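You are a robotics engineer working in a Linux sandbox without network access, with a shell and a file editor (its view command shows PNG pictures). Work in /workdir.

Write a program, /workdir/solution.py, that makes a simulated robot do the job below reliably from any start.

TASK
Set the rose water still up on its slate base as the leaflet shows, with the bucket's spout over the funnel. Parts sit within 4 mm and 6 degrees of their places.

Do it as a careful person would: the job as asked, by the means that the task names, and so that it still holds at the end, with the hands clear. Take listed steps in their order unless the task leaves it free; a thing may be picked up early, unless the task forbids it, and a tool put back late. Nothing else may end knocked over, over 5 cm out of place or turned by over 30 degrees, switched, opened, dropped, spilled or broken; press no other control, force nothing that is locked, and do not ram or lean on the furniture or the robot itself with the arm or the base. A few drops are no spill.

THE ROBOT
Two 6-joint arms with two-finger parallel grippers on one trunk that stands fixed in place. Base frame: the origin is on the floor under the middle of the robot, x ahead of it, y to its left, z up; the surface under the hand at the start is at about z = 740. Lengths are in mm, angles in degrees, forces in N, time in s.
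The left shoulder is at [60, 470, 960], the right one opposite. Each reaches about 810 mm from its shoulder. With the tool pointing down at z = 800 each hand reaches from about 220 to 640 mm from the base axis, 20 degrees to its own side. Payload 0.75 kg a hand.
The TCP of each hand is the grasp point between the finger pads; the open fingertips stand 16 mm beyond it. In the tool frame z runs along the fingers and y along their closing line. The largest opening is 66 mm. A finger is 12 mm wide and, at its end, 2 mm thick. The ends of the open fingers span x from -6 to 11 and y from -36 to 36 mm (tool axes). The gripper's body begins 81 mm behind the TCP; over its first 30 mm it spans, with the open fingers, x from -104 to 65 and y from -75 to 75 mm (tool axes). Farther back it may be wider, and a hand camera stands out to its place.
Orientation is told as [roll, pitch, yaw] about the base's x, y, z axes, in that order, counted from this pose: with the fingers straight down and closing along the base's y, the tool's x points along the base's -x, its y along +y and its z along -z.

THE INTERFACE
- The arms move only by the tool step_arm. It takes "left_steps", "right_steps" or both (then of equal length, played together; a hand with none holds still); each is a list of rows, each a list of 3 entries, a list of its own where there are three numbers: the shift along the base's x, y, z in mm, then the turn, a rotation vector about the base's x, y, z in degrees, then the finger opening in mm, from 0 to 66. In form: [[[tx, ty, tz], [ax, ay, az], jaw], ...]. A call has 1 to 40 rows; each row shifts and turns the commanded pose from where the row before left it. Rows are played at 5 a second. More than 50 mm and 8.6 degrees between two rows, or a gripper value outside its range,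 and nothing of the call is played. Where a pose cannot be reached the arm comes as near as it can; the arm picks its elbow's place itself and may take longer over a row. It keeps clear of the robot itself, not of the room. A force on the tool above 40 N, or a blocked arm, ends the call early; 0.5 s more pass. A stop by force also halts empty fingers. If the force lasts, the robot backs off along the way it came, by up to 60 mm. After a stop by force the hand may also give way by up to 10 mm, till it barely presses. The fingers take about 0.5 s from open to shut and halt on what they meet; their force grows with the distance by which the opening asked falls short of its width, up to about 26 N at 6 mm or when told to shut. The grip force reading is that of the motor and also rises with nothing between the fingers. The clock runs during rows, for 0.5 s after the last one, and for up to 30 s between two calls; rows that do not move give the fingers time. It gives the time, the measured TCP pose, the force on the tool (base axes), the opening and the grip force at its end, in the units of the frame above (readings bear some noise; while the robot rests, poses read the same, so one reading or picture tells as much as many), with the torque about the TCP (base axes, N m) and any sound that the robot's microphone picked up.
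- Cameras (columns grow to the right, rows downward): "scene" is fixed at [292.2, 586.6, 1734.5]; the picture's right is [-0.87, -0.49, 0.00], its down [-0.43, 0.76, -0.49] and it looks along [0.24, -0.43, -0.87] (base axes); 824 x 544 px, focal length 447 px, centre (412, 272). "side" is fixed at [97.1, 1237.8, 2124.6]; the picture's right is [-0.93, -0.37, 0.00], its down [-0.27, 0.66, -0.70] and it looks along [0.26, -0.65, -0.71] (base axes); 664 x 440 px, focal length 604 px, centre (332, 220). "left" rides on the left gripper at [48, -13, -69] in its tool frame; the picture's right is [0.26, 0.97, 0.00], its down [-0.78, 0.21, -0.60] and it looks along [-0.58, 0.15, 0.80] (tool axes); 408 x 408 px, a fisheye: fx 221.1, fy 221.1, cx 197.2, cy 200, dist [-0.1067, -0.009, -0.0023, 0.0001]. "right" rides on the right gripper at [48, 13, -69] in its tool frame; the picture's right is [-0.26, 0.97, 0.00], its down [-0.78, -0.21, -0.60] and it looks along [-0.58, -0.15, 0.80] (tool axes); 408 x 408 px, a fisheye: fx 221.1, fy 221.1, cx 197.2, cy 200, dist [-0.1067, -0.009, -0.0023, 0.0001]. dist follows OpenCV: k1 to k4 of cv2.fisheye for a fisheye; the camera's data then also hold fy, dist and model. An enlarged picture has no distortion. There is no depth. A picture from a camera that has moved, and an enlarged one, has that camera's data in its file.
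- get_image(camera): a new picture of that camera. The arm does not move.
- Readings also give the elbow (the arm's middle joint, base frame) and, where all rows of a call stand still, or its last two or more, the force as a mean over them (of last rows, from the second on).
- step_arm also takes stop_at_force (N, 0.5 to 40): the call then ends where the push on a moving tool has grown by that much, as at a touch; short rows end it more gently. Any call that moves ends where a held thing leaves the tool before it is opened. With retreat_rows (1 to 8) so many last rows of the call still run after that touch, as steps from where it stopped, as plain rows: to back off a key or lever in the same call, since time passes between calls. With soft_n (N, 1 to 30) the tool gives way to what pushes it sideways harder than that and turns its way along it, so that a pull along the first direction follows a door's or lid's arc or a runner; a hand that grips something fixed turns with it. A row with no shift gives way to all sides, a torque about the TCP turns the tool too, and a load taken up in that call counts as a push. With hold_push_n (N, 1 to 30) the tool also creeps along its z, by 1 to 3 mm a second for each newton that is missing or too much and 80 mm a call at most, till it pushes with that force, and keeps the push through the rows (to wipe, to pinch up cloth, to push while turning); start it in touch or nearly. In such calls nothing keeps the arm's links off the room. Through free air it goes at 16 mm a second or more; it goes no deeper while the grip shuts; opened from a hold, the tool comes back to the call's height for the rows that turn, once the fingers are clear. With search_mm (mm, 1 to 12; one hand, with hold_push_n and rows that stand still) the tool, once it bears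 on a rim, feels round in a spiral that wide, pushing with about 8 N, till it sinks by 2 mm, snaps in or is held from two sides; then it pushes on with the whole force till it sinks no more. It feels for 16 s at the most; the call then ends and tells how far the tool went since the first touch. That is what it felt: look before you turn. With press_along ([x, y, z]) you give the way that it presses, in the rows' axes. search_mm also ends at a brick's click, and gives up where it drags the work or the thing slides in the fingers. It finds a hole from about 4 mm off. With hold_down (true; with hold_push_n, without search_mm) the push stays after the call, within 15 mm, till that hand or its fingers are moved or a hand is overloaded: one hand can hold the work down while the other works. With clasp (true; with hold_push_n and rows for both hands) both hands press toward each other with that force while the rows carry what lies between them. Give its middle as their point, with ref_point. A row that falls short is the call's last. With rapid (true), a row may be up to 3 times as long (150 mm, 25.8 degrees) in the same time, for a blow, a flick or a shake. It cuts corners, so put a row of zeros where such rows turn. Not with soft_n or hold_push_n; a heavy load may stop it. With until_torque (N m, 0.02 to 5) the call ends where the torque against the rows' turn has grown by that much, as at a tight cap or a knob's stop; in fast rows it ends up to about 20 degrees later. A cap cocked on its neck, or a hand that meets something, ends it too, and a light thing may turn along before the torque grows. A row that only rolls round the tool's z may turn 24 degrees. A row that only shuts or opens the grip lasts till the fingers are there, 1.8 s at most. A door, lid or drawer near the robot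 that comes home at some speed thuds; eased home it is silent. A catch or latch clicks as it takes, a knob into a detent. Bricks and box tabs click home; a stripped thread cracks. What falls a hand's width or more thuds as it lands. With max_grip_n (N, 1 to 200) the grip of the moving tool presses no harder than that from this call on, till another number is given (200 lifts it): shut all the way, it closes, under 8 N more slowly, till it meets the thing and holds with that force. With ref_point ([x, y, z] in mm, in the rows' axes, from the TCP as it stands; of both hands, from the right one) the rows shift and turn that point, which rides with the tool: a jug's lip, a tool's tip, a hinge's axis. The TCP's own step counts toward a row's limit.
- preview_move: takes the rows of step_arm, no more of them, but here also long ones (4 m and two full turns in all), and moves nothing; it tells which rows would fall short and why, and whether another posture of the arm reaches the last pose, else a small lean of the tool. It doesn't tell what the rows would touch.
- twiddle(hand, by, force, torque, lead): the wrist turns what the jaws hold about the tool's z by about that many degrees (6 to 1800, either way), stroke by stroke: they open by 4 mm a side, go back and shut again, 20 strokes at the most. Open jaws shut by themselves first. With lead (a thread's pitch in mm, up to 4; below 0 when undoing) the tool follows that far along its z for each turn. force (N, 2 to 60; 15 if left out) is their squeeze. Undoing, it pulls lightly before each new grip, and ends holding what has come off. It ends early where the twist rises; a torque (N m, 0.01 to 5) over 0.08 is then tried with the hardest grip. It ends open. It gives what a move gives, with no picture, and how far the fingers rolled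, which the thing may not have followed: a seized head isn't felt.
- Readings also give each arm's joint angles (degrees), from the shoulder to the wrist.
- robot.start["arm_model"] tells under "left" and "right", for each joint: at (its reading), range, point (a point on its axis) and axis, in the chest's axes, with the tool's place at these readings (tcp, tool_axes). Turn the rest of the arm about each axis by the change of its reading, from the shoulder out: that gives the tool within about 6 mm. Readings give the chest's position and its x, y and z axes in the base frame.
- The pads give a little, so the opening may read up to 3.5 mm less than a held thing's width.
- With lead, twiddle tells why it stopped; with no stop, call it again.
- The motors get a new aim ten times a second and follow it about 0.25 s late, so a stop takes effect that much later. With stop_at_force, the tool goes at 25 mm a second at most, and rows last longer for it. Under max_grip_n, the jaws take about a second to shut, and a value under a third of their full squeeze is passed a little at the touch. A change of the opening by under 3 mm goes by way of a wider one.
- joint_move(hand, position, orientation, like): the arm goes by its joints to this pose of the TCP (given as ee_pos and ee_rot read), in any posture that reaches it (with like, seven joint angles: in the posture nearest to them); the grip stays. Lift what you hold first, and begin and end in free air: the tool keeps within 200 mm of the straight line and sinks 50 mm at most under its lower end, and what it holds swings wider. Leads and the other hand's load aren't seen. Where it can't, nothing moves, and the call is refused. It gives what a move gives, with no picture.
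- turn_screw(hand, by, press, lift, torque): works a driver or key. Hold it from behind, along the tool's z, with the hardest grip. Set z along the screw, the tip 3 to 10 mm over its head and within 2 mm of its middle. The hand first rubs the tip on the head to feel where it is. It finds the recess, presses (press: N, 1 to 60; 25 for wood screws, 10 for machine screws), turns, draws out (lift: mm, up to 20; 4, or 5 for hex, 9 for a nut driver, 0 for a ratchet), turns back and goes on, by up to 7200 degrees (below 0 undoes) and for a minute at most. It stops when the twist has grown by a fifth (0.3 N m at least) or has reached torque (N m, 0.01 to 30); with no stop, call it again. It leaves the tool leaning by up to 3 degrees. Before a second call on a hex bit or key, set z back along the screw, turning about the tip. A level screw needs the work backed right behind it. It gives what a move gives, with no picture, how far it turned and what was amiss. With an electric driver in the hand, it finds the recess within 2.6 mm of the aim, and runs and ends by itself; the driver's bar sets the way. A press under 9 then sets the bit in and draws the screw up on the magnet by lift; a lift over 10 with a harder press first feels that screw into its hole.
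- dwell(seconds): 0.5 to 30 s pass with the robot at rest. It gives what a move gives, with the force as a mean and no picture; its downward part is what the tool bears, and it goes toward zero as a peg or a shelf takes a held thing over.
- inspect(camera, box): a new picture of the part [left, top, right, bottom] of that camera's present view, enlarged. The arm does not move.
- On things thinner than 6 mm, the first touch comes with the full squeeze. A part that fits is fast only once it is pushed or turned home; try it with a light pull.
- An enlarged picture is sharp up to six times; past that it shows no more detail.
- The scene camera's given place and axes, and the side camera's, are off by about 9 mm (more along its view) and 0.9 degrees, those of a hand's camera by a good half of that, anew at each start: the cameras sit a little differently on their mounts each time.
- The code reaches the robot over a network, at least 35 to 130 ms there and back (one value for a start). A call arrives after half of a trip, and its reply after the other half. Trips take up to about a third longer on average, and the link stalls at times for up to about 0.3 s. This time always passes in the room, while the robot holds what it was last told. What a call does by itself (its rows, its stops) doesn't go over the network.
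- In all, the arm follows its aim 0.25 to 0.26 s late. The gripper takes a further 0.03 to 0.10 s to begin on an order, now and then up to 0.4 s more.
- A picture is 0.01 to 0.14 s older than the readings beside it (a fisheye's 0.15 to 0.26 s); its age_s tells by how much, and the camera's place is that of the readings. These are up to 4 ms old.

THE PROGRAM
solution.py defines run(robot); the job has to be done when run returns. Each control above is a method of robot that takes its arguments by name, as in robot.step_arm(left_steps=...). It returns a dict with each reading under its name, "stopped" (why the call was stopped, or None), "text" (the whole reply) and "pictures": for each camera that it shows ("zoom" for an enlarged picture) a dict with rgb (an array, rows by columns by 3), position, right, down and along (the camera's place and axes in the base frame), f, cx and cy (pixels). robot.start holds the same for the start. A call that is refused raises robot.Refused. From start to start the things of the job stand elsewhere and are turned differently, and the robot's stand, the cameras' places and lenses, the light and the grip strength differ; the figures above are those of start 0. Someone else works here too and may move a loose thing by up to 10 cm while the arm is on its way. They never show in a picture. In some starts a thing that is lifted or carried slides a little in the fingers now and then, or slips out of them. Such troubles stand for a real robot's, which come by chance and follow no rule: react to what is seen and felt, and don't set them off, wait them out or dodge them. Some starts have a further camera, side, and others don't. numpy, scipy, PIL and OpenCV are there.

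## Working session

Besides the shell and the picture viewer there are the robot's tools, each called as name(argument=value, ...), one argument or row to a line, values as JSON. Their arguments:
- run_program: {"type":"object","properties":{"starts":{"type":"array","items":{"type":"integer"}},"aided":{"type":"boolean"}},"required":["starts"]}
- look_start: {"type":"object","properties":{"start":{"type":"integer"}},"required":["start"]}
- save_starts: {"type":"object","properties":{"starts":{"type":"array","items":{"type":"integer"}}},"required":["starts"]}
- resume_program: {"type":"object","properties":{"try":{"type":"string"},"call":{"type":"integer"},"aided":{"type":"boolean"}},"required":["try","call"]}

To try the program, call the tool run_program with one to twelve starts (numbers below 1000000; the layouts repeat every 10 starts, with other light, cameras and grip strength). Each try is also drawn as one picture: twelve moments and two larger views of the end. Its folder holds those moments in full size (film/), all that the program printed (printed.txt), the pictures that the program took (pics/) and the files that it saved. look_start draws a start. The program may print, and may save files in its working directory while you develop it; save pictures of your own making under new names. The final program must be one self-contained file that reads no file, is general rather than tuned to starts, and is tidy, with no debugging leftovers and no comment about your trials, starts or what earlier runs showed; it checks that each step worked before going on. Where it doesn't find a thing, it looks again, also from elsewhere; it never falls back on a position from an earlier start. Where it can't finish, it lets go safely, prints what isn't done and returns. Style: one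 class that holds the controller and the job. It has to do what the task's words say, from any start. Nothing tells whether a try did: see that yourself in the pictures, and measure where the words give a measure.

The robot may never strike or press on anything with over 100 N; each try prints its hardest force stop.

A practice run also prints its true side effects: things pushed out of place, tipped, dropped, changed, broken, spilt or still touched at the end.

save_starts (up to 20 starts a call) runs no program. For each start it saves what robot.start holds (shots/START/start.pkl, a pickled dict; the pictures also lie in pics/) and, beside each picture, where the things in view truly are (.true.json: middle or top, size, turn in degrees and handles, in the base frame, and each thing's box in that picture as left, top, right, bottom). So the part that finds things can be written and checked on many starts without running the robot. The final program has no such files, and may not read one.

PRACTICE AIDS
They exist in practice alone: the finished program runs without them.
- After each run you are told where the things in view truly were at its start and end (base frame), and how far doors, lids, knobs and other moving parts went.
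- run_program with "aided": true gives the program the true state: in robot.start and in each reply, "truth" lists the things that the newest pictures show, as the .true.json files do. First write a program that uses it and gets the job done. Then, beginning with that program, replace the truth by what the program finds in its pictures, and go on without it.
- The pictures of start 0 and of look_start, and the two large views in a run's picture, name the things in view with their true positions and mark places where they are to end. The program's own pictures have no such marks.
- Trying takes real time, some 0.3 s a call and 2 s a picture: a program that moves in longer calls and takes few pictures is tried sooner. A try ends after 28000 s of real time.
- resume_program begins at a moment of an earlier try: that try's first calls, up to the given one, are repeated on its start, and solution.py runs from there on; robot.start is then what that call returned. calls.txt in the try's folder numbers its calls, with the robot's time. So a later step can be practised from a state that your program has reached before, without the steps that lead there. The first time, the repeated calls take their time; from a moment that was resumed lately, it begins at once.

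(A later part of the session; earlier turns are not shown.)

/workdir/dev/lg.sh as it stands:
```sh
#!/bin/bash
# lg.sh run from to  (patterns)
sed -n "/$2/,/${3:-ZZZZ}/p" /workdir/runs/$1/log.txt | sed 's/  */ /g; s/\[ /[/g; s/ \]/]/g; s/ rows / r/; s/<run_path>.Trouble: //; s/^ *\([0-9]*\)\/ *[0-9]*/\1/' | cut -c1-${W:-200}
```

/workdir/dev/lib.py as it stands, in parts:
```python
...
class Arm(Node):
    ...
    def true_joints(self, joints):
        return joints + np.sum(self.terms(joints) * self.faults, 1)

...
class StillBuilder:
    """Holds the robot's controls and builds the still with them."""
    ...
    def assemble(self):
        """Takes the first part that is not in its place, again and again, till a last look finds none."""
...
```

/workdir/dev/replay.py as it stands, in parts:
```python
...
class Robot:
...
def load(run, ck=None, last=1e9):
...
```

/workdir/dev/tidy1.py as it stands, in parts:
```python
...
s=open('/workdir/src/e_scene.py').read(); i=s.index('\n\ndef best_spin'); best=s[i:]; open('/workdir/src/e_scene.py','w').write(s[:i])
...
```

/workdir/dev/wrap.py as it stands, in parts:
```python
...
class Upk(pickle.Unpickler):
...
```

```bash
cd /workdir/dev; export OMP_NUM_THREADS=1 OPENBLAS_NUM_THREADS=1; cat > t_j.py <<'E'
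from replay import *
run,ck,first,last=sys.argv[1],sys.argv[2],int(sys.argv[3]),int(sys.argv[4])
m,b,r=load(run,ck,last); np.set_printoptions(precision=1,suppress=True,linewidth=200,sign=' ',floatmode='fixed')
of=m.StillBuilder.follow; D=m.DEG; k=[1,2,4]
def follow(s,arm,legs,pace,free):
    q0,b0=arm.joints,arm.bias; of(s,arm,legs,pace,free); g=legs[-1][-1]
    if s.robot.n>=first: print(s.robot.n,'q',(g/D)[k],'step',((g-q0)/D)[k],'aim-q',((arm.aim-arm.joints)/D)[k],'bias',(b0/D)[k],'err',((arm.joints-g)/D)[k],int(free))
m.StillBuilder.follow=follow
try: b.assemble()
except Diverged as e: print('div',e)
E
python t_j.py 023_start121 bottle 350 437; cd ..; dev/lg.sh 023_start121 'TROUBLE the bottle does not' 'CHECKPOINT pillar' | grep "TROUBLE\|PICK\|planned\|CHECK" | cut -c1-150; cat dev/t_fric4.py | head -50
```

```text
350 q [ 40.3  91.2  95.8] step [ 1.7  1.3 -2.6] aim-q [-0.5  0.1  0.2] bias [-0.1  0.2  0.0] err [-0.1  0.1 -0.2] 1
351 q [ 41.4  91.8  94.2] step [ 1.2  0.5 -1.4] aim-q [-0.8  0.3 -0.1] bias [-0.1  0.2  0.1] err [ 0.2 -0.2  0.2] 0
353 q [ 37.6  92.0  97.7] step [-4.0  0.1  3.0] aim-q [-2.1 -0.1  0.5] bias [-0.1  0.2  0.1] err [ 0.2 -0.0 -0.2] 1
356 q [ 66.9  30.6  20.9] step [ 29.2 -61.4 -76.7] aim-q [-1.0 -0.9 -0.5] bias [-0.1  0.2  0.1] err [ 0.1  0.1  0.4] 1
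360 q [ 68.2  32.0  18.0] step [ 1.2  1.4 -3.3] aim-q [-0.9 -0.5 -0.4] bias [-0.2  0.2  0.0] err [-0.1  0.6  0.1] 1
364 q [ 68.2  32.0  18.2] step [ 0.1 -0.7  0.2] aim-q [-1.3 -0.4 -0.6] bias [-0.1 -0.1 -0.0] err [ 0.3 -0.7  0.6] 1
368 q [ 69.7  31.5  17.7] step [ 1.1  0.2 -1.1] aim-q [-0.8 -0.2 -0.5] bias [-0.2  0.2 -0.2] err [-0.2  0.2  0.0] 0
370 q [ 70.7  30.4  18.4] step [ 1.2 -1.3  0.7] aim-q [-0.3 -0.6 -0.6] bias [-0.2  0.2 -0.2] err [-0.7 -0.2  0.4] 0
372 q [ 71.7  29.2  19.2] step [ 1.8 -1.0  0.5] aim-q [ 0.7 -2.4  1.7] bias [-0.2  0.2 -0.2] err [-1.7  1.6 -2.0] 0
374 q [ 69.3  29.9  20.7] step [-0.7 -0.9  3.4] aim-q [-2.4 -1.4 -0.1] bias [-0.2  0.2 -0.2] err [-0.6  0.6 -0.2] 1
378 q [ 69.6  29.4  21.1] step [ 0.9 -1.1  0.6] aim-q [-0.8 -1.5 -0.1] bias [-0.0 -0.0 -0.1] err [-0.0  0.5 -0.1] 1
382 q [ 69.8  29.1  21.5] step [ 0.3 -0.8  0.5] aim-q [-0.5 -1.2 -0.1] bias [-0.0 -0.2 -0.1] err [-0.3  0.0 -0.1] 1
386 q [ 71.2  28.7  21.0] step [ 1.7 -0.4 -0.4] aim-q [ 0.7 -2.1  0.6] bias [ 0.1 -0.2 -0.1] err [-1.4  0.9 -1.0] 0
388 q [ 69.9  29.2  21.6] step [ 0.0 -0.4  1.6] aim-q [-1.2 -1.9  0.3] bias [ 0.1 -0.2 -0.1] err [-0.2  0.7 -0.4] 1
392 q [ 71.4  28.4  21.5] step [ 1.7 -1.4  0.3] aim-q [ 0.8 -2.7  0.8] bias [ 0.1 -0.5  0.1] err [-1.4  1.2 -0.8] 0
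394 q [ 69.9  29.2  21.8] step [-0.1 -0.5  1.1] aim-q [-1.5 -1.3  0.3] bias [ 0.1 -0.5  0.1] err [-0.4 -0.1 -0.3] 1
398 q [ 70.2  28.7  22.6] step [ 0.6 -0.3  1.0] aim-q [ 0.1 -1.1 -0.4] bias [ 0.3 -0.4  0.2] err [-0.6 -0.3  0.5] 1
402 q [ 70.3  28.5  22.9] step [ 0.7  0.1 -0.2] aim-q [ 0.3 -1.7  0.4] bias [ 0.5 -0.3 -0.0] err [-0.6  1.2 -0.7] 1
406 q [ 71.7  28.2  22.3] step [ 1.9 -1.6  0.1] aim-q [ 1.7 -2.9 -0.0] bias [ 0.7 -0.6  0.2] err [-1.8  1.3  0.2] 0
408 q [ 70.2  28.9  22.7] step [ 0.4 -0.6  0.2] aim-q [ 0.3 -2.3 -0.1] bias [ 0.7 -0.6  0.2] err [-0.4  0.7  0.3] 1
412 q [ 70.2  28.9  22.7] step [ 0.4 -0.7 -0.3] aim-q [ 0.6 -2.9  0.0] bias [ 0.8 -0.9  0.1] err [-0.5  1.0 -0.2] 1
416 q [ 70.3  28.7  23.0] step [ 0.6 -1.2  0.5] aim-q [ 0.8 -2.5 -0.3] bias [ 1.0 -1.2  0.2] err [-0.5  0.3  0.4] 1
420 q [ 71.9  27.8  22.9] step [ 2.1 -1.2 -0.5] aim-q [ 2.4 -4.4  1.1] bias [ 1.2 -1.3  0.1] err [-2.0  2.0 -1.4] 0
422 q [ 70.5  28.3  23.5] step [ 0.6 -1.6  1.9] aim-q [ 1.4 -3.6  0.5] bias [ 1.2 -1.3  0.1] err [-1.0  1.3 -0.5] 1
426 q [ 72.0  27.6  23.3] step [ 2.5 -2.0  0.4] aim-q [ 2.8 -5.2  1.3] bias [ 1.5 -1.7  0.2] err [-2.0  2.5 -1.2] 0
428 q [ 70.6  28.2  23.7] step [ 0.6 -1.9  1.6] aim-q [ 1.6 -4.6  1.1] bias [ 1.5 -1.7  0.2] err [-0.8  1.9 -0.9] 1
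432 q [ 70.8  28.0  24.0] step [ 0.9 -2.2  1.1] aim-q [ 2.2 -4.3  0.8] bias [ 1.8 -2.0  0.6] err [-1.2  1.3 -0.3] 1
436 q [ 71.1  27.3  24.7] step [ 1.5 -1.9  1.0] aim-q [ 2.7 -4.9  1.2] bias [ 2.0 -2.0  0.7] err [-1.4  1.9 -0.6] 1
the bottle does not go in
437 q [ 68.5  29.1  25.1] step [-1.2 -0.2  1.0] aim-q [-0.2 -4.1  0.9] bias [ 2.0 -2.0  0.9] err [-0.5  1.1 -0.1] 1
div (438, 'step_arm')
615 >> TROUBLE the bottle does not go in
651 >> CHECKPOINT bottle2 call 463
653 planned bottle ('bottle', None)
653 >> PICK bottle right width 17.6 tilt 60 cost 3.0 at [430.4 1.2 786.2] q [69. 56.3 62.7 -66.8 67.6 112.9]
693 >> CHECKPOINT funnel call 496
694 planned funnel ('funnel', None)
694 >> PICK funnel right width 44 tilt 60 cost 0.0 at [698.6 -316.5 761.5] q [3.6 56.3 73.5 94.3 34. -118.4]
723 >> TROUBLE a place is beyond the right arm's reach
755 >> CHECKPOINT funnel2 call 547
757 planned funnel ('funnel', None)
757 >> PICK funnel right width 44 tilt 60 cost 0.0 at [430.9 1.7 761.6] q [44.2 46.3 96.8 128.6 29.9 -146.9]
799 >> CHECKPOINT pillar call 585
from lib import *
import pickle
np.set_printoptions(precision=2, suppress=True, linewidth=200)
D=pickle.load(open('/tmp/fric.pkl','rb'))
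def jac(q):
    T=links(np.vstack([q,q+1e-4*np.eye(6)]))[2]; return np.array([twist_between(T[0],t,T[0][:3,3]) for t in T[1:]]).T/1e-4
im=np.full((900,1300,3),255,'u1')
for run,h in (('013_start57','right'),('013_start57','left'),('013_start52','left'),('013_start54','right'),('013_start55','right')):
    M=[m for m in D[run] if m['h']==h]; X=[];Y=[];N=[]
    for m in M:
        A=m['A']*DEG; q=m['q']*DEG; q0=m['q0']*DEG
        if len(A)<6: continue
        s=np.clip((A[-1]-A[max(0,len(A)-8)])/(.1*DEG),-1,1); ok=(np.abs(q-q0)>.08*DEG)&(s*(q-q0)>0)&(np.abs(s)==1)
        if not ok[:3].all(): continue
        el,wr,T=(x[0] for x in links(q[None])); out=np.r_[np.cos(q[0]),np.sin(q[0]),0]
        L1=(.25*el+.55*wr+.2*T[:3,3])@out/500; L2=(.7*wr+.3*T[:3,3]-el)@out/350; L4=(T[:3,3]-wr)@out/200
        J=jac(q)*DEG; held=m['jaw']==0
        cols=[J[:,0]*s[0],J[:,1]*L1,J[:,1]*s[1]*L1,J[:,2]*L2,J[:,2]*s[2]*L2,J[:,3]*s[3],J[:,4]*L4,J[:,4]*s[4],J[:,5]*s[5]]
        X.append(np.array(cols).T); Y.append(twist_between(T,links(A[-1:])[2][0],T[:3,3])); N.append(m['n'])
    X=np.array(X);Y=np.array(Y); W=np.array([1,1,1,100,100,100.]); w=np.ones(len(Y))
    for _ in range(6):
        c=np.linalg.lstsq((X*W[:,None]*w[:,None,None]).reshape(-1,X.shape[2]),(Y*W*w[:,None]).ravel(),rcond=None)[0]; R=Y-X@c; w=1/np.sqrt(1+(norm(R[:,:3])/2)**2)
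    print(run[-2:],h,len(Y),c,'mad',1.48*np.median(np.abs(R),0)*[1,1,1,57,57,57])
    if run=='013_start57' and h=='right' or run=='013_start52':
        y0=0 if '57' in run else 450
        for i,r in enumerate(R):
            for k in range(3):
                cv2.circle(im,(int(10+i*1280/len(R)),int(y0+120-r[k]*15)),3,[(0,0,255),(0,160,0),(255,0,0)][k],-1)
                cv2.circle(im,(int(10+i*1280/len(R)),int(y0+340-r[k+3]/DEG*60)),3,[(0,0,255),(0,160,0),(255,0,0)][k],-1)
        for y in(120,340): cv2.line(im,(0,y0+y),(1300,y0+y),(0,0,0))
cv2.imwrite('/workdir/view/a.png',im)
```

```bash
cd /workdir/dev; export OMP_NUM_THREADS=1 OPENBLAS_NUM_THREADS=1; cat > t_lim.py <<'E'
from replay import *
m,b,r=load('023_start121','funnel'); D=m.DEG; np.set_printoptions(precision=1,suppress=True,linewidth=200)
print([j['range'] for j in r.start['arm_model']['right']['joints']] if 'joints' in r.start['arm_model']['right'] else r.start['arm_model']['right'])
for d in sorted(glob.glob('/workdir/runs/0[12][1379]_start*/rec.pkl')):
    run=d.split('/')[3]
    if int(run[:3])<17: continue
    R=Robot(run); cks=sorted(glob.glob(f'/workdir/runs/{run}/ck_*.pkl'),key=os.path.getmtime)
    if not cks: continue
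    u=m.Upk(open(cks[-1],'rb')); u.robot=None; sc=u.load()[1]['scene']
    for a in sc.arms:
        Q=np.array([np.delete(x[3][a.name+'_joint angles'],2)*[-a.side,1,1,-a.side,1,-a.side] for x in R.rec.values() if x[1]=='step_arm' and a.name+'_steps' in x[2]])
        if len(Q) and Q[:,1].max()>69:
            q=Q[Q[:,1].argmax()]; print(run,a.name,np.sort(Q[:,1])[-5:],'fault',(a.true_joints(q[None]*D)[0]/D-q)[1].round(1),'min elbow',Q[:,2].min())
E
python t_lim.py; cd ..; dev/lg.sh 023_start121 'PICK bottle right width 17.6 tilt 60 cost 3.0 at .430' 'CHECKPOINT pillar' | grep "wanted\|TROUBLE\|check\|in hand" | grep -v "True, True" | cut -c1-100 | head -40
```

```text
{'at': [41.63, 11.4, 0.0, 81.3, 0.04, 88.56, 41.3], 'range': [[-175.0, 175.0], [-104.0, 70.0], [0.0, 0.0], [2.0, 178.0], [-175.0, 175.0], [-105.0, 126.0], [-175.0, 175.0]], 'point': [[60.0, -470.0, -48.0], [60.0, -470.0, 0.0], [60.0, -470.0, 0.0], [148.0, -391.8, 282.3], [297.3, -259.1, 272.9], [371.9, -192.7, 268.2], [370.2, -194.2, 163.4]], 'axis': [[0.0, 0.0, 1.0], [-0.6643, 0.7474, 0.0], [0.0, 0.0, 0.0], [-0.6643, 0.7474, 0.0], [0.7466, 0.6636, -0.0471], [-0.6643, 0.7474, 0.0007], [-0.0169, -0.0141, -0.9998]], 'slides': [False, False, False, False, False, False, False], 'tcp': [368.6, -195.6, 68.5], 'tool_axes': [[-0.9999, -0.0048, 0.0162], [-0.005, 0.9999, -0.014], [-0.0161, -0.0141, -0.9998]]}
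017_start80 left [64.1 65.6 66.8 69.2 69.2] fault 0.8 min elbow 32.1
017_start81 right [67.7 68.  69.2 69.6 69.7] fault -0.1 min elbow 27.6
017_start82 left [69.2 70.4 70.4 70.5 70.6] fault 0.7 min elbow 32.2
019_start90 left [65.  67.4 67.9 70.2 70.2] fault 0.6 min elbow 29.6
019_start91 left [68.1 68.2 69.4 69.5 69.9] fault -0.1 min elbow 31.8
019_start92 left [68.8 68.9 70.2 70.4 70.5] fault 0.6 min elbow 32.2
021_start102 left [69.6 70.3 70.4 70.5 70.6] fault 0.8 min elbow 32.5
021_start108 left [70.2 70.5 70.5 70.5 70.6] fault 0.6 min elbow 28.4
023_start121 left [68.3 68.6 69.3 70.1 70.1] fault -0.2 min elbow 24.8
023_start121 right [70.  70.  70.  70.1 70.1] fault -0.0 min elbow 24.3
023_start122 left [68.5 68.6 68.7 69.1 69.2] fault 0.6 min elbow 31.8
023_start128 left [66.9 69.  69.6 69.9 70. ] fault 0.1 min elbow 24.2
023_start131 left [65.8 65.9 68.4 69.8 70. ] fault 0.4 min elbow 32.9
023_start132 left [68.3 68.4 69.1 70.  70.1] fault 0.6 min elbow 31.1
663 >> in hand: shift [2.2 0.2 -1.5] turn [-0.1 0.5 0.2] width 17.4
673 >> wanted 35.0 aside 4.3 height 30.9 lean 1.1 seen [True, None]
677 >> wanted 15.0 aside 4.1 height 10.2 lean 0.9 seen [True, None]
682 >> wanted 15.0 aside 0.6 height 13.7 lean 0.2 seen [True, None]
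686 >> wanted 3.0 aside 1.7 height 9.6 lean 0.7 seen [True, None]
691 >> check aside 0.6 height 0.8 lean 0.3 seen [True, None]
706 >> in hand: shift [-1.5 0. -0.5] turn [-0.2 -0.3 0.8] width 42.8
723 >> TROUBLE a place is beyond the right arm's reach
768 >> in hand: shift [0.2 0.1 -1.6] turn [0.3 0. -0.] width 42.6
```

```bash
cd /workdir; wc -l src/*; cat src/e_scene.py
```

```text
   316 src/a_geometry.py
   141 src/b_things.py
   278 src/c_estimate.py
   227 src/d_vision.py
   391 src/e_scene.py
   320 src/f_plan.py
   539 src/g_job.py
  2212 total


# ----------------------------------------------------------------------- scene

AREA = np.array([(260, -700), (880, 700)])
GOOD_FIT, GOOD_FIND, GOOD_HUE = .33, .5, .085
MOUNTING = spread((8, 8, 14), 1)


def on_table(places, margin):
    return np.all((places[:, :2] > AREA[0] + margin) & (places[:, :2] < AREA[1]), 1)


def behind_balls(eye, covers, points):
    """Which points the balls that cover some arms hide from the eye."""
    centres, radii = np.concatenate([c[0] for c, _ in covers]) - eye, .9 * np.concatenate([r for _, r in covers])
    along = unit(points - eye) @ centres.T
    return np.any((np.sum(centres ** 2, 1) - along ** 2 < radii ** 2) & (along > 0)
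                  & (along < norm(points - eye)[:, None]), 1)


class Scene:
    """All that is believed about cameras, arms and things, and how pictures change it.

    `misses` tells for each camera how often it has lately failed to see things that ought to stay put.
    """

    def __init__(self, start):
        self.belief, self.lenses = Filter(), start["pictures"]
        self.arms = [Arm(self.belief, name, start) for name in ("left", "right")]
        self.fixed = [name for name in ("scene", "side") if name in self.lenses]
        self.cameras = {name: Node(self.belief, None, camera_pose(self.lenses[name]), MOUNTING) for name in self.fixed}
        self.cameras.update({arm.name: arm.camera for arm in self.arms})
        self.things = {kind.name: Thing(self.belief, kind) for kind in list_kinds()}
        self.parts = [thing for thing in self.things.values() if thing.kind.on]
        self.misses = Counter()

    def known(self, but=()):
        return [thing for thing in self.things.values() if thing.known and thing not in but]

    def other(self, arm):
        return self.arms[arm is self.arms[0]]

    def supports(self, thing):
        return [self.things[name] for name in thing.kind.on]

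    def parts_after(self, thing):
        return self.parts[self.parts.index(thing) + 1:]

    @contextmanager
    def foreseen(self, thing, moves):
        """For a while, has the scene as it will be when a thing's turn comes, with some parts moved to other poses."""
        present = [(part.parent, part.local, part.known) for part in self.parts]
        for part in self.parts:
            if part in moves or thing in self.parts_after(part) and not part.seated:
                part.parent, part.local, part.known = None, moves.get(part, self.seat(part)), True
        yield
        for part, state in zip(self.parts, present):
            part.parent, part.local, part.known = state

    def ground(self, points):
        """The height of the table, board or slate under each point."""
        heights = np.full(len(points), TABLE)
        for thing in self.known(self.parts):
            heights[thing.covers(points)] = TABLE + thing.shape.solids[0].grid[..., 2].max()
        return heights

    def out_of_the_way(self, places):
        """Which places on the table lie under or behind the leaflet, or too far from both shoulders."""
        leaflet = self.things["leaflet"]
        far = np.min([norm((places - arm.shoulder[:3, 3])[:, :2]) for arm in self.arms], 0) > 810
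        x, y, _ = apply(inverse(leaflet.pose), places).T
        return far | (leaflet.known & (np.abs(x) < leaflet.shape.half[0]) & (y > 5))

    def topmost(self, thing):
        """The last of the parts that are piled on a thing, or the thing itself if it is free to be lifted."""
        sweep = np.vstack([apply(shift(EZ * height) @ thing.pose, thing.kind.skin) for height in range(4, 40, 4)])
        for part in [part for part in self.parts_after(thing) if part.known]:
            points = apply(part.pose, part.kind.skin)
            if np.all(points[:, 2] > self.ground(points) + 6):
                if np.any(part.shape.distance(apply(inverse(part.pose), sweep)) < 0):
                    return self.topmost(part)
        return thing

    def sockets(self, thing):
        """Where the feet of a thing belong."""
        return np.array([apply(self.things[name].pose, np.array(point)) for name, point in thing.kind.on.items()])

    def seat(self, thing):
        """Where a thing belongs: upright, and along the slate or from one of its sockets to the other."""
        sockets = self.sockets(thing)
        x, y, _ = sockets[1] - sockets[0] if len(sockets) > 1 else self.things["slate"].pose[:3, 0]
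        return frame(turn(EZ * np.arctan2(y, x)), sockets.mean(0))

    @staticmethod
    def offset(thing, goal):
        """How far the feet of a thing are beside and above the goal, and by what angle it is turned from it."""
        kind, pose = thing.kind, thing.pose
        goal = max(goal @ kind.turns, key=lambda turned: turned[:3, 0] @ pose[:3, 0])
        miss = apply(pose, kind.feet) - apply(goal, kind.feet)
        angles = angle_between(pose[:3, :3].T, goal[:3, :3].T)
        return norm(miss[:, :2]).max(), miss[:, 2].max(), angles.max() if kind.keyed else angles[2]

    def is_home(self, thing):
        """Whether a thing is believed to sit in its socket, with a margin to what the job allows."""
        aside, height, lean = self.offset(thing, self.seat(thing))
        return aside < 3 and -5 < height < 3.5 and lean < 4.5 * DEG

    def doubt(self, thing, node, point):
        """The standard error of a point of a thing as seen from another frame, in its worst direction."""
        rows = (thing.jacobian(point) - node.jacobian(point))[:3]
        return np.sqrt(np.linalg.eigvalsh(rows @ self.belief.covariance @ rows.T)[-1])

    def note_resting(self, thing):
        """Takes in that a loose thing touches the flat under it, and stands upright if it nearly does."""
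        def touching():
            points = apply(thing.pose, thing.shape.point[::3])
            gaps = points[:, 2] - self.ground(points)
            return thing.jacobian(points[np.argmin(gaps)])[2:3], -gaps.min(keepdims=True), np.array([[.8 ** 2]])

        def standing():
            return thing.jacobian(thing.centre)[3:5], cross(thing.pose[:3, 2], EZ)[:2], np.eye(2) * (.8 * DEG) ** 2

        if thing.kind.broad_footed and norm(standing()[1]) < 6 * DEG and self.belief.surprise(*standing()) < 12:
            self.belief.update(standing)
        if abs(touching()[1][0]) < 4.5:
            self.belief.update(touching)

    def note_pinched(self, thing, arm):
        """Takes in that the fingers have shut on a thing: they hold it midway, square to their closing line."""
        def measure():
            site, tool = thing.pose @ arm.grip.site, arm.tool.pose
            closing, rows = tool[:3, 1], thing.jacobian(site[:3, 3]) - arm.tool.jacobian(site[:3, 3])
            return (np.array([closing @ rows[:3], cross(site[:3, 2], closing) @ rows[3:]]),
                    -np.array([site[:3, 3] - tool[:3, 3], site[:3, 2]]) @ closing, np.diag([.5, 1.5 * DEG]) ** 2)
        axes = both(arm.tool.pose[:3, :3])
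        thing.hand_to(arm.tool, axes @ spread((1.5, 5, 1.5), 5) @ axes.T)
        self.belief.update(measure)

    def note_seated(self, thing):
        """Takes in that a thing stands upright in its socket."""
        support = self.supports(thing)[0]

        def measure():
            socket, pose = self.sockets(thing)[0], thing.pose
            foot, own = apply(pose, thing.kind.feet), thing.jacobian(socket)
            return (np.vstack([(own - support.jacobian(socket))[:3], own[3:5]]),
                    np.r_[socket - foot[np.argmin(norm(foot - socket))], cross(pose[:3, 2], EZ)[:2]],
                    spread((.8, .8, .5), .5)[:5, :5])
        thing.hand_to(support, spread(.01, .01))
        self.belief.update(measure)
        thing.seated = True

    def window(self, name, points, margin):
        """The part of a camera's picture that shows the points with a margin in mm, or None."""
        lens, points = self.lenses[name], apply(inverse(self.cameras[name].pose), points)
        size, middle = np.array(lens["rgb"].shape[1::-1]), np.array([lens["cx"], lens["cy"]])
        scale, widest = 1 / np.maximum(points[:, 2], 1), np.inf
        if lens.get("model") == "fisheye":
            angles = np.r_[angle_between(points, EZ).clip(0, 70 * DEG), 60 * DEG]
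            radii = angles * np.polyval(np.r_[lens["dist"][::-1], 1], angles ** 2)
            scale, widest = radii[:-1] / (norm(points[:, :2]) + 1e-9), radii[-1] * lens["f"]
        pixels = lens["f"] * points[:, :2] * scale[:, None]
        keep = np.all((pixels > -middle) & (pixels < size - middle), 1)
        keep &= (norm(pixels) < .95 * widest) & (points[:, 2] > 20)
        if not keep.any():
            return None
        pixels, pad = pixels[keep], margin * lens["f"] / norm(points[keep])[:, None]
        low, high = (pixels - pad).min(0), (pixels + pad).max(0)
        half = np.clip(high - low, size / 6, size) / 2
        corners = np.clip((low + high) / 2, half - middle, size - middle - half) + np.outer([-1, 1], half)
        farthest = np.abs(corners).max(0)
        farthest *= min(1, widest / norm(farthest))
        corners = np.clip(corners, -farthest, farthest) + middle
        return corners.round().astype(int).ravel().tolist() if np.all(corners[1] - corners[0] > 20) else None

    def in_sight(self, name, thing):
        """The points of a thing that nothing else hides from a camera."""
        camera, points = self.cameras[name], apply(thing.pose, thing.kind.skin)
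        return points[~self.screen(camera.pose[:3, 3], [thing], self.carrier(camera))(points)]

    def carrier(self, camera):
        """The arm that a camera rides on, or None."""
        return next((arm for arm in self.arms if arm.camera is camera), None)

    def screen(self, eye, but=(), behind=None, arms=None):
        """A test for which points are hidden from an eye, which may ride `behind` the fingers of an arm."""
        bodies = [(thing.shape, inverse(thing.pose), -.3 if thing.parent is None else .3) for thing in self.known(but)]
        if behind:
            bodies.append((finger_shape(round(behind.opening)), inverse(behind.tool.pose), 1))
        covers = [arm.balls(arm.joints[None], round(arm.opening)) for arm in arms or self.arms if arm is not behind]

        def hidden(points):
            rays, found = unit(points - eye), behind_balls(eye, covers, points)
            for shape, into, margin in bodies:
                middle = shape.centre - apply(into, eye)
                if np.any(norm(cross(rays @ into[:3, :3].T, middle)) < shape.radius):
                    found[~found] = shape.hides(apply(into, points[~found]), apply(into, eye), margin)
            return found
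        return hidden

    def screen_of(self, picture, thing):
        """The same for a picture, with points in its camera's frame."""
        pose = picture.camera.pose
        hidden = self.screen(pose[:3, 3], [thing], self.carrier(picture.camera))
        return lambda points: hidden(apply(pose, points))

    def relative(self, node, shape, camera):
        """A node's pose in a camera's frame, and how the filter's errors move it there."""
        view, pivot = inverse(camera.pose), apply(node.pose, shape.centre)
        return view @ node.pose, both(view[:3, :3]) @ (node.jacobian(pivot) - camera.jacobian(pivot))

    def measurement(self, node, shape, camera, fit, floor):
        """The fit as the filter takes it in; `floor` is what it cannot know, however clear the edges."""
        values, axes = np.linalg.eigh(fit.information + 1e-6 * np.eye(6))
        root = np.sqrt(values)[:, None] * axes.T

        def measure():
            pose, jacobian = self.relative(node, shape, camera)
            twist = twist_between(pose, fit.pose, apply(pose, shape.centre))
            miss = root @ twist + axes.T @ fit.pull / np.sqrt(values)
            return root @ jacobian, miss, np.eye(6) + root @ floor @ root.T
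        return measure

    def take_in(self, thing, picture, fit):
        """Corrects the beliefs by a fit. One that they cannot explain is dropped, or if clear, the thing has moved."""
        kind, centre = thing.kind, apply(fit.pose, thing.shape.centre)
        rough = np.hypot(kind.rough, .6 * centre[2] / picture.f) * (1 + 10 * max(0, .58 - fit.quality))
        floor = spread(rough, max(1.5 * rough / kind.shape.radius / DEG, .08))
        floor[:3, :3] += np.outer(centre, centre) * (rough / kind.shape.radius) ** 2
        if not kind.fold:
            floor[3:, 3:] += 100 * np.outer(fit.pose[:3, 2], fit.pose[:3, 2])
        surprise = self.belief.surprise(*self.measurement(thing, thing.shape, picture.camera, fit, floor)())
        if surprise > 25:
            if min(fit.quality + .1, fit.share) < (.7 if thing.seated or not kind.on else .55):
                return False
            thing.loosen(spread(6, 5) if kind.on else spread((10, 10, .1), (.02, .02, 3)))
        elif surprise > 9:
            floor *= (surprise / 9) ** 2
        self.belief.update(self.measurement(thing, thing.shape, picture.camera, fit, floor))
        if kind.on and thing.parent is None:
            self.note_resting(thing)
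        return True

    def track(self, picture, thing, slack=2.0, bar=GOOD_FIT):
        """Looks for a thing about where it is believed: True if seen, False if not, None if that cannot be told."""
        guess, jacobian = self.relative(thing, thing.shape, picture.camera)
        radius = thing.shape.radius
        least, small = min(.14, 10 / radius), radius * picture.f < 18 * apply(guess, thing.shape.centre)[2]
        if small or picture.shows(apply(guess, thing.kind.skin)).mean() < least:
            return None
        leeway = 1.5 * jacobian @ self.belief.covariance @ jacobian.T + spread(slack, min(slack, 100 * slack / radius))
        fit = fit_near(picture, thing.shape, guess, leeway, self.screen_of(picture, thing))
        seen = fit.share > least and fit.quality > bar + .25 * max(0, .6 - fit.share)
        seen = seen and self.take_in(thing, picture, fit)
        if fit.share > .4 and (thing.seated or thing.name == "slate"):
            self.misses[picture.camera] += .25 * ((not seen) - self.misses[picture.camera])
        if not seen:
            return False if fit.share > .6 else None
        if thing.kind.detail:
            self.check_turn(picture, thing, fit.pose)
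        if thing.kind.flip is not None and thing.parent is None and picture.camera.parent and fit.share > .7:
            self.check_ends(picture, thing, fit)
        return True

    def check_turn(self, picture, thing, pose):
        """Turns a thing about its axis if its detail is seen elsewhere than it is believed."""
        hidden, spins = self.screen_of(picture, thing), turns_about_z(np.arange(0, 360, 3))
        if detail_seen(picture, thing.kind, pose, hidden) > .1:
            thing.turn_seen = True
        else:
            scores = [detail_seen(picture, thing.kind, turned, hidden) for turned in pose @ spins]
            if max(scores) > .16:
                thing.put(thing.pose @ spins[np.argmax(scores)], spread(2, 3), picture.camera, thing.parent)

    def check_ends(self, picture, thing, fit):
        """Turns a thing end for end if it fits clearly better so."""
        other = fit_near(picture, thing.shape, fit.pose @ thing.kind.flip, spread(2, 2), self.screen_of(picture, thing))
        if other.quality > max(fit.quality + .08, GOOD_FIND):
            thing.put(picture.camera.pose @ other.pose, spread(2, 2), picture.camera)

    def find_fingers(self, picture, arm):
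        """Learns from the edges of its own fingers where a hand's camera sits."""
        shape = finger_shape(round(arm.opening))
        guess, jacobian = self.relative(arm.tool, shape, arm.camera)
        back = inverse(guess)
        fit = fit_near(picture, shape, guess, jacobian @ self.belief.covariance @ jacobian.T + spread(.3, .1),
                       lambda points: apply(back, points)[:, 2] < -22, 4)
        if fit.quality > GOOD_FIT:
            self.belief.update(self.measurement(arm.tool, shape, arm.camera, fit, spread(.5, .5)))
        return fit.quality > GOOD_FIT

    def explain(self, picture):
        """Takes the edges of all that is known out of the picture, so that searches see only the rest."""
        mask = np.zeros(picture.rgb.shape[:2], "u1")
        for thing in [thing for thing in self.known() if thing not in picture.explained]:
            pose = inverse(picture.camera.pose) @ thing.pose
            picture.explained.add(thing)
            if picture.shows(apply(pose, thing.kind.skin)).any():
                fit = Fit(picture, thing.shape, pose, spread(3, 1), lambda points: points[:, 2] < 0, pose)
                pose = fit.pose if fit.quality > GOOD_FIT else pose
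                for pixel in np.clip(Outline(picture, thing.shape, pose, None, 900).pixels, -99, 9999).astype(int):
                    cv2.circle(mask, pixel.tolist(), 2, 1, -1)
                for solid in thing.shape.solids:
                    if solid.grid[..., 2].max() > (0 if thing.kind.on else 50) and not isinstance(solid, Tube):
                        corners = np.clip(picture.pixels(apply(pose, solid.grid)), -9999, 9999)
                        cv2.fillConvexPoly(mask, cv2.convexHull(corners.reshape(-1, 2).astype("i4")), 1)
        if mask.any():
            picture.erase(mask > 0)

    def peaks(self, picture, kind, level):
        """The places in the picture's patch of table where the kind's edges are best met: (score, pose)."""
        (x, y), (deep, wide) = picture.patch
        step = 3 if kind.on else 9
        places = grid_of(np.arange(x - deep, x + deep, step), np.arange(y - wide, y + wide, step), TABLE)
        places, rests = places[on_table(places, 0 if kind.on else 60)], kind.rests(level)
        places[:, 2] = self.ground(places) if kind.on else TABLE
        middles = apply(inverse(picture.camera.pose), places + EZ * apply(rests[0], kind.core.centre)[2])
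        keep = picture.shows(middles) & ~(self.out_of_the_way(places) & bool(kind.on))
        if kind.on and keep.any():
            keep[keep] = picture.busy(middles[keep], kind.core.radius)
        if keep.any():
            places = places[keep]
            scores, best = scan(picture, kind.core, rests, places)
            for _ in range(4):
                peak = np.argmax(scores)
                yield scores[peak], shift(places[peak]) @ rests[best[peak]]
                scores[norm(places - places[peak]) < .4 * kind.core.radius] = -1

    def candidates(self, pictures, thing, level):
        """Fits of a thing at rest anywhere in the pictures, with what each is worth."""
        kind, tried = thing.kind, 0
        peaks = [(*peak, picture) for picture in pictures for peak in self.peaks(picture, kind, level)]
        peaks.sort(key=lambda peak: -peak[0])
        thing.hints += [rest[:3, 3] for score, rest, _ in peaks[:1] if score > .3]
        for score, rest, picture in peaks:
            view, hidden, detail = inverse(picture.camera.pose), self.screen_of(picture, thing), 0
            if score < max(.14, .65 * peaks[0][0]) or tried > 3:
                return
            if hidden(apply(view @ shift(3 * EZ) @ rest, kind.skin[::1 + len(kind.skin) // 100])).mean() > .65:
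                continue
            leeway = spread((3, 3, 5), 8) if kind.on else spread((8, 8, .2), (.05, .05, 3))
            doubt = picture.camera.jacobian(rest[:3, 3])[2:5]
            leeway[2:5, 2:5] += doubt @ self.belief.covariance @ doubt.T
            axes = both(view[:3, :3])
            fit = fit_near(picture, kind.core, view @ rest, axes @ leeway @ axes.T, hidden, 1)
            tried += 1
            if fit.quality > GOOD_FIT and fit.share > .45 and fit.pose[:3, 2] @ (view @ rest)[:3, 2] > np.cos(32 * DEG):
                if kind.core is not kind.shape:
                    detail, spin = best_spin(picture, kind, fit.pose)
                    rest, fit.pose = rest @ spin, fit.pose @ spin
                miss = picture.colour_miss(kind.shape, fit.pose, hidden)
                if miss < GOOD_HUE + .3 * max(0, fit.quality - .55):
                    worth = (fit.quality - .2 - miss + 2 * detail) * np.sqrt(fit.share * min(kind.shape.radius, 50))
                    yield worth, thing, picture, rest, fit

    def discover(self, pictures, things, level, bar):
        """Finds things in the pictures and gives each in turn; the clearest come first and keep others off."""
        things = [thing for thing in things if not thing.known and thing.kind.rests(level)]
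        for picture in pictures if things else ():
            self.explain(picture)
        found = [one for thing in things for one in self.candidates(pictures, thing, level)]
        for _, thing, picture, rest, fit in sorted(found, key=lambda one: -one[0]):
            pose = picture.camera.pose @ fit.pose
            if thing.known or fit.quality < bar or self.clashes(thing, pose):
                continue
            fit = Fit(picture, thing.shape, fit.pose, spread(2, 2), self.screen_of(picture, thing), fit.pose)
            if fit.quality < .8 * bar or fit.share < .4:
                continue
            if thing.kind.on:
                points = apply(pose, thing.kind.skin)
                thing.put(shift(EZ * np.max(self.ground(points) - points[:, 2])) @ pose, spread((40, 40, 5), 15))
            else:
                thing.put(rest, spread((60, 60, .2), (.04, .04, 20)))
            thing.known = self.take_in(thing, picture, fit)
            if thing.known:
                yield thing

    def clashes(self, thing, pose):
        """Whether the thing at this pose would stand in another one."""
        points = apply(pose, thing.kind.skin)
        for other in self.known([thing]):
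            if thing.kind.on and other.kind.on:
                mine = np.mean(other.shape.distance(apply(inverse(other.pose), points)) < 3)
                theirs = np.mean(thing.shape.distance(apply(inverse(pose) @ other.pose, other.kind.skin)) < 3)
                if max(mine, theirs) > .3:
                    return True
            elif not thing.kind.on and not other.kind.on:
                if other.covers(.6 * points + .4 * apply(pose, thing.shape.centre)).any():
                    return True
        return False
```

```bash
cd /workdir; cat dev/build.sh dev/ed.py dev/t_sv.py dev/replay.py dev/final.py; ls runs | tail -30
```

```text
#!/bin/bash
# usage: build.sh [extra files]  -> dev/lib.py (all src) and solution.py (src + extras)
cd /workdir; cat src/*.py > dev/lib.py; cat dev/lib.py "$@" > solution.py
def sub(f,a,b,n=1):
    f='/workdir/'+{'a':'src/a_geometry.py','b':'src/b_things.py','c':'src/c_estimate.py','d':'src/d_vision.py','e':'src/e_scene.py','f':'src/f_plan.py','g':'src/g_job.py','w':'dev/wrap.py'}[f]
    s=open(f).read(); assert s.count(a)>=1,(f,a); assert n==0 or s.count(a)==1,('many',f,a); open(f,'w').write(s.replace(a,b))
def between(f,a,z,b):
    """replace from a up to (not including) z"""
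    g='/workdir/'+{'a':'src/a_geometry.py','b':'src/b_things.py','c':'src/c_estimate.py','d':'src/d_vision.py','e':'src/e_scene.py','f':'src/f_plan.py','g':'src/g_job.py','w':'dev/wrap.py'}[f]
    s=open(g).read(); assert s.count(a)==1,(f,a,s.count(a)); i=s.index(a); j=s.index(z,i+1) if z else len(s); open(g,'w').write(s[:i]+b+s[j:])
# t_sv.py run last names : prints candidates of things during the survey
from replay import *
run,last,names=sys.argv[1],int(sys.argv[2]),sys.argv[3].split(',')
m,b,r=load(run,sys.argv[4] if len(sys.argv)>4 else None,last); np.set_printoptions(precision=0,suppress=True)
oc,op,on=m.Scene.candidates,m.Scene.peaks,m.fit_near; ON=[0]
def cand(s,pics,t,level):
    ON[0]=t if t.name in names else None
    if ON[0]: print('call',b.robot.n,t.name,'L',level,'peaks',sorted([(round(float(sc),2),p[:2,3].round().tolist()) for pic in pics for sc,p in s.peaks(pic,t.kind,level)],reverse=True)[:4])
    for c in oc(s,pics,t,level):
        if ON[0]: print('      worth %.2f'%c[0])
        yield c
    ON[0]=None
def near(pic,shape,g,cov,hid,*a):
    f=on(pic,shape,g,cov,hid,*a)
    if ON[0] and f.share:
        P=pic.camera.pose@f.pose; print('   fit',P[:3,3],'tilt %.0f q%.2f s%.2f miss %.3f'%(np.degrees(np.arccos(P[2,2])),f.quality,f.share,pic.colour_miss(ON[0].shape,f.pose,hid)))
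    return f
m.Scene.candidates,m.fit_near=cand,near
try: b.assemble() if len(sys.argv)>4 else b.survey()
except Diverged as e: print('div',e)
"""usage: from replay import *; b, robot = load('011_start39'[, 'pot'])  -> builder + robot that replays recorded replies"""
import sys, os, pickle, glob, types, cv2, numpy as np
class Diverged(BaseException): pass
class Robot:
    class Refused(Exception): pass
    def __init__(s, run, first=0, last=1e9):
        d = f'/workdir/runs/{run}'; s.rec, s.last = {}, last; f = open(d + '/rec.pkl', 'rb'); zs = []
        s.start = pickle.load(open(d + '/start.pkl', 'rb')) if os.path.exists(d + '/start.pkl') else None
        while True:
            try: r = pickle.load(f)
            except EOFError: break
            s.rec[r[0]] = r
            if r[1] == 'inspect': zs.append(r[0])
        files = sorted(glob.glob(d + '/pics/*_zoom.png'), key=lambda p: int(p.split('/')[-1].split('_')[0]))
        s.files = dict(zip(zs, files[-len(zs):])); s.n = first
    def data(s, n):
        p = dict(s.rec[n][3]['pictures']['zoom']); p['rgb'] = cv2.imread(s.files[n])[:, :, ::-1].copy(); return p
    def __getattr__(s, name):
        def call(**k):
            s.n += 1
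            if s.n > s.last or s.n not in s.rec or s.rec[s.n][1] != name or k.get('camera') != s.rec[s.n][2].get('camera'): raise Diverged(s.n, name)
            rep = dict(s.rec[s.n][3])
            if name == 'inspect': rep['pictures'] = {'zoom': s.data(s.n)}
            return rep
        return call
def load(run, ck=None, last=1e9):
    d = f'/tmp/rp_start{run.split("start")[-1]}'; os.makedirs(d + '/ov', exist_ok=True); os.chdir(d)
    m = types.ModuleType('<run_path>'); sys.modules['<run_path>'] = m
    exec(compile(open('/workdir/dev/lib.py').read() + open('/workdir/dev/wrap.py').read(), '/workdir/solution.py', 'exec'), m.__dict__)
    r = Robot(run, 0, last); spy = m.Spy(r)
    if ck:
        u = m.Upk(open(f'/workdir/runs/{run}/ck_{ck}.pkl', 'rb')); u.robot = spy; spy.n, dd = u.load(); r.n = spy.n; b = m.Dev.__new__(m.Dev); b.__dict__ = dd; m.patch(b)
    else: b = m.Dev(spy)
    return m, b, r


def run(robot):
    StillBuilder(robot).run()
021_start102
021_start103
021_start104
021_start105
021_start106
021_start107
021_start108
021_start109
022_start110
022_start111
022_start112
022_start113
022_start114
022_start115
022_start116
022_start117
022_start118
022_start119
023_start120
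023_start121
023_start122
023_start123
023_start124
023_start125
023_start126
023_start127
023_start128
023_start129
023_start131
023_start132
```

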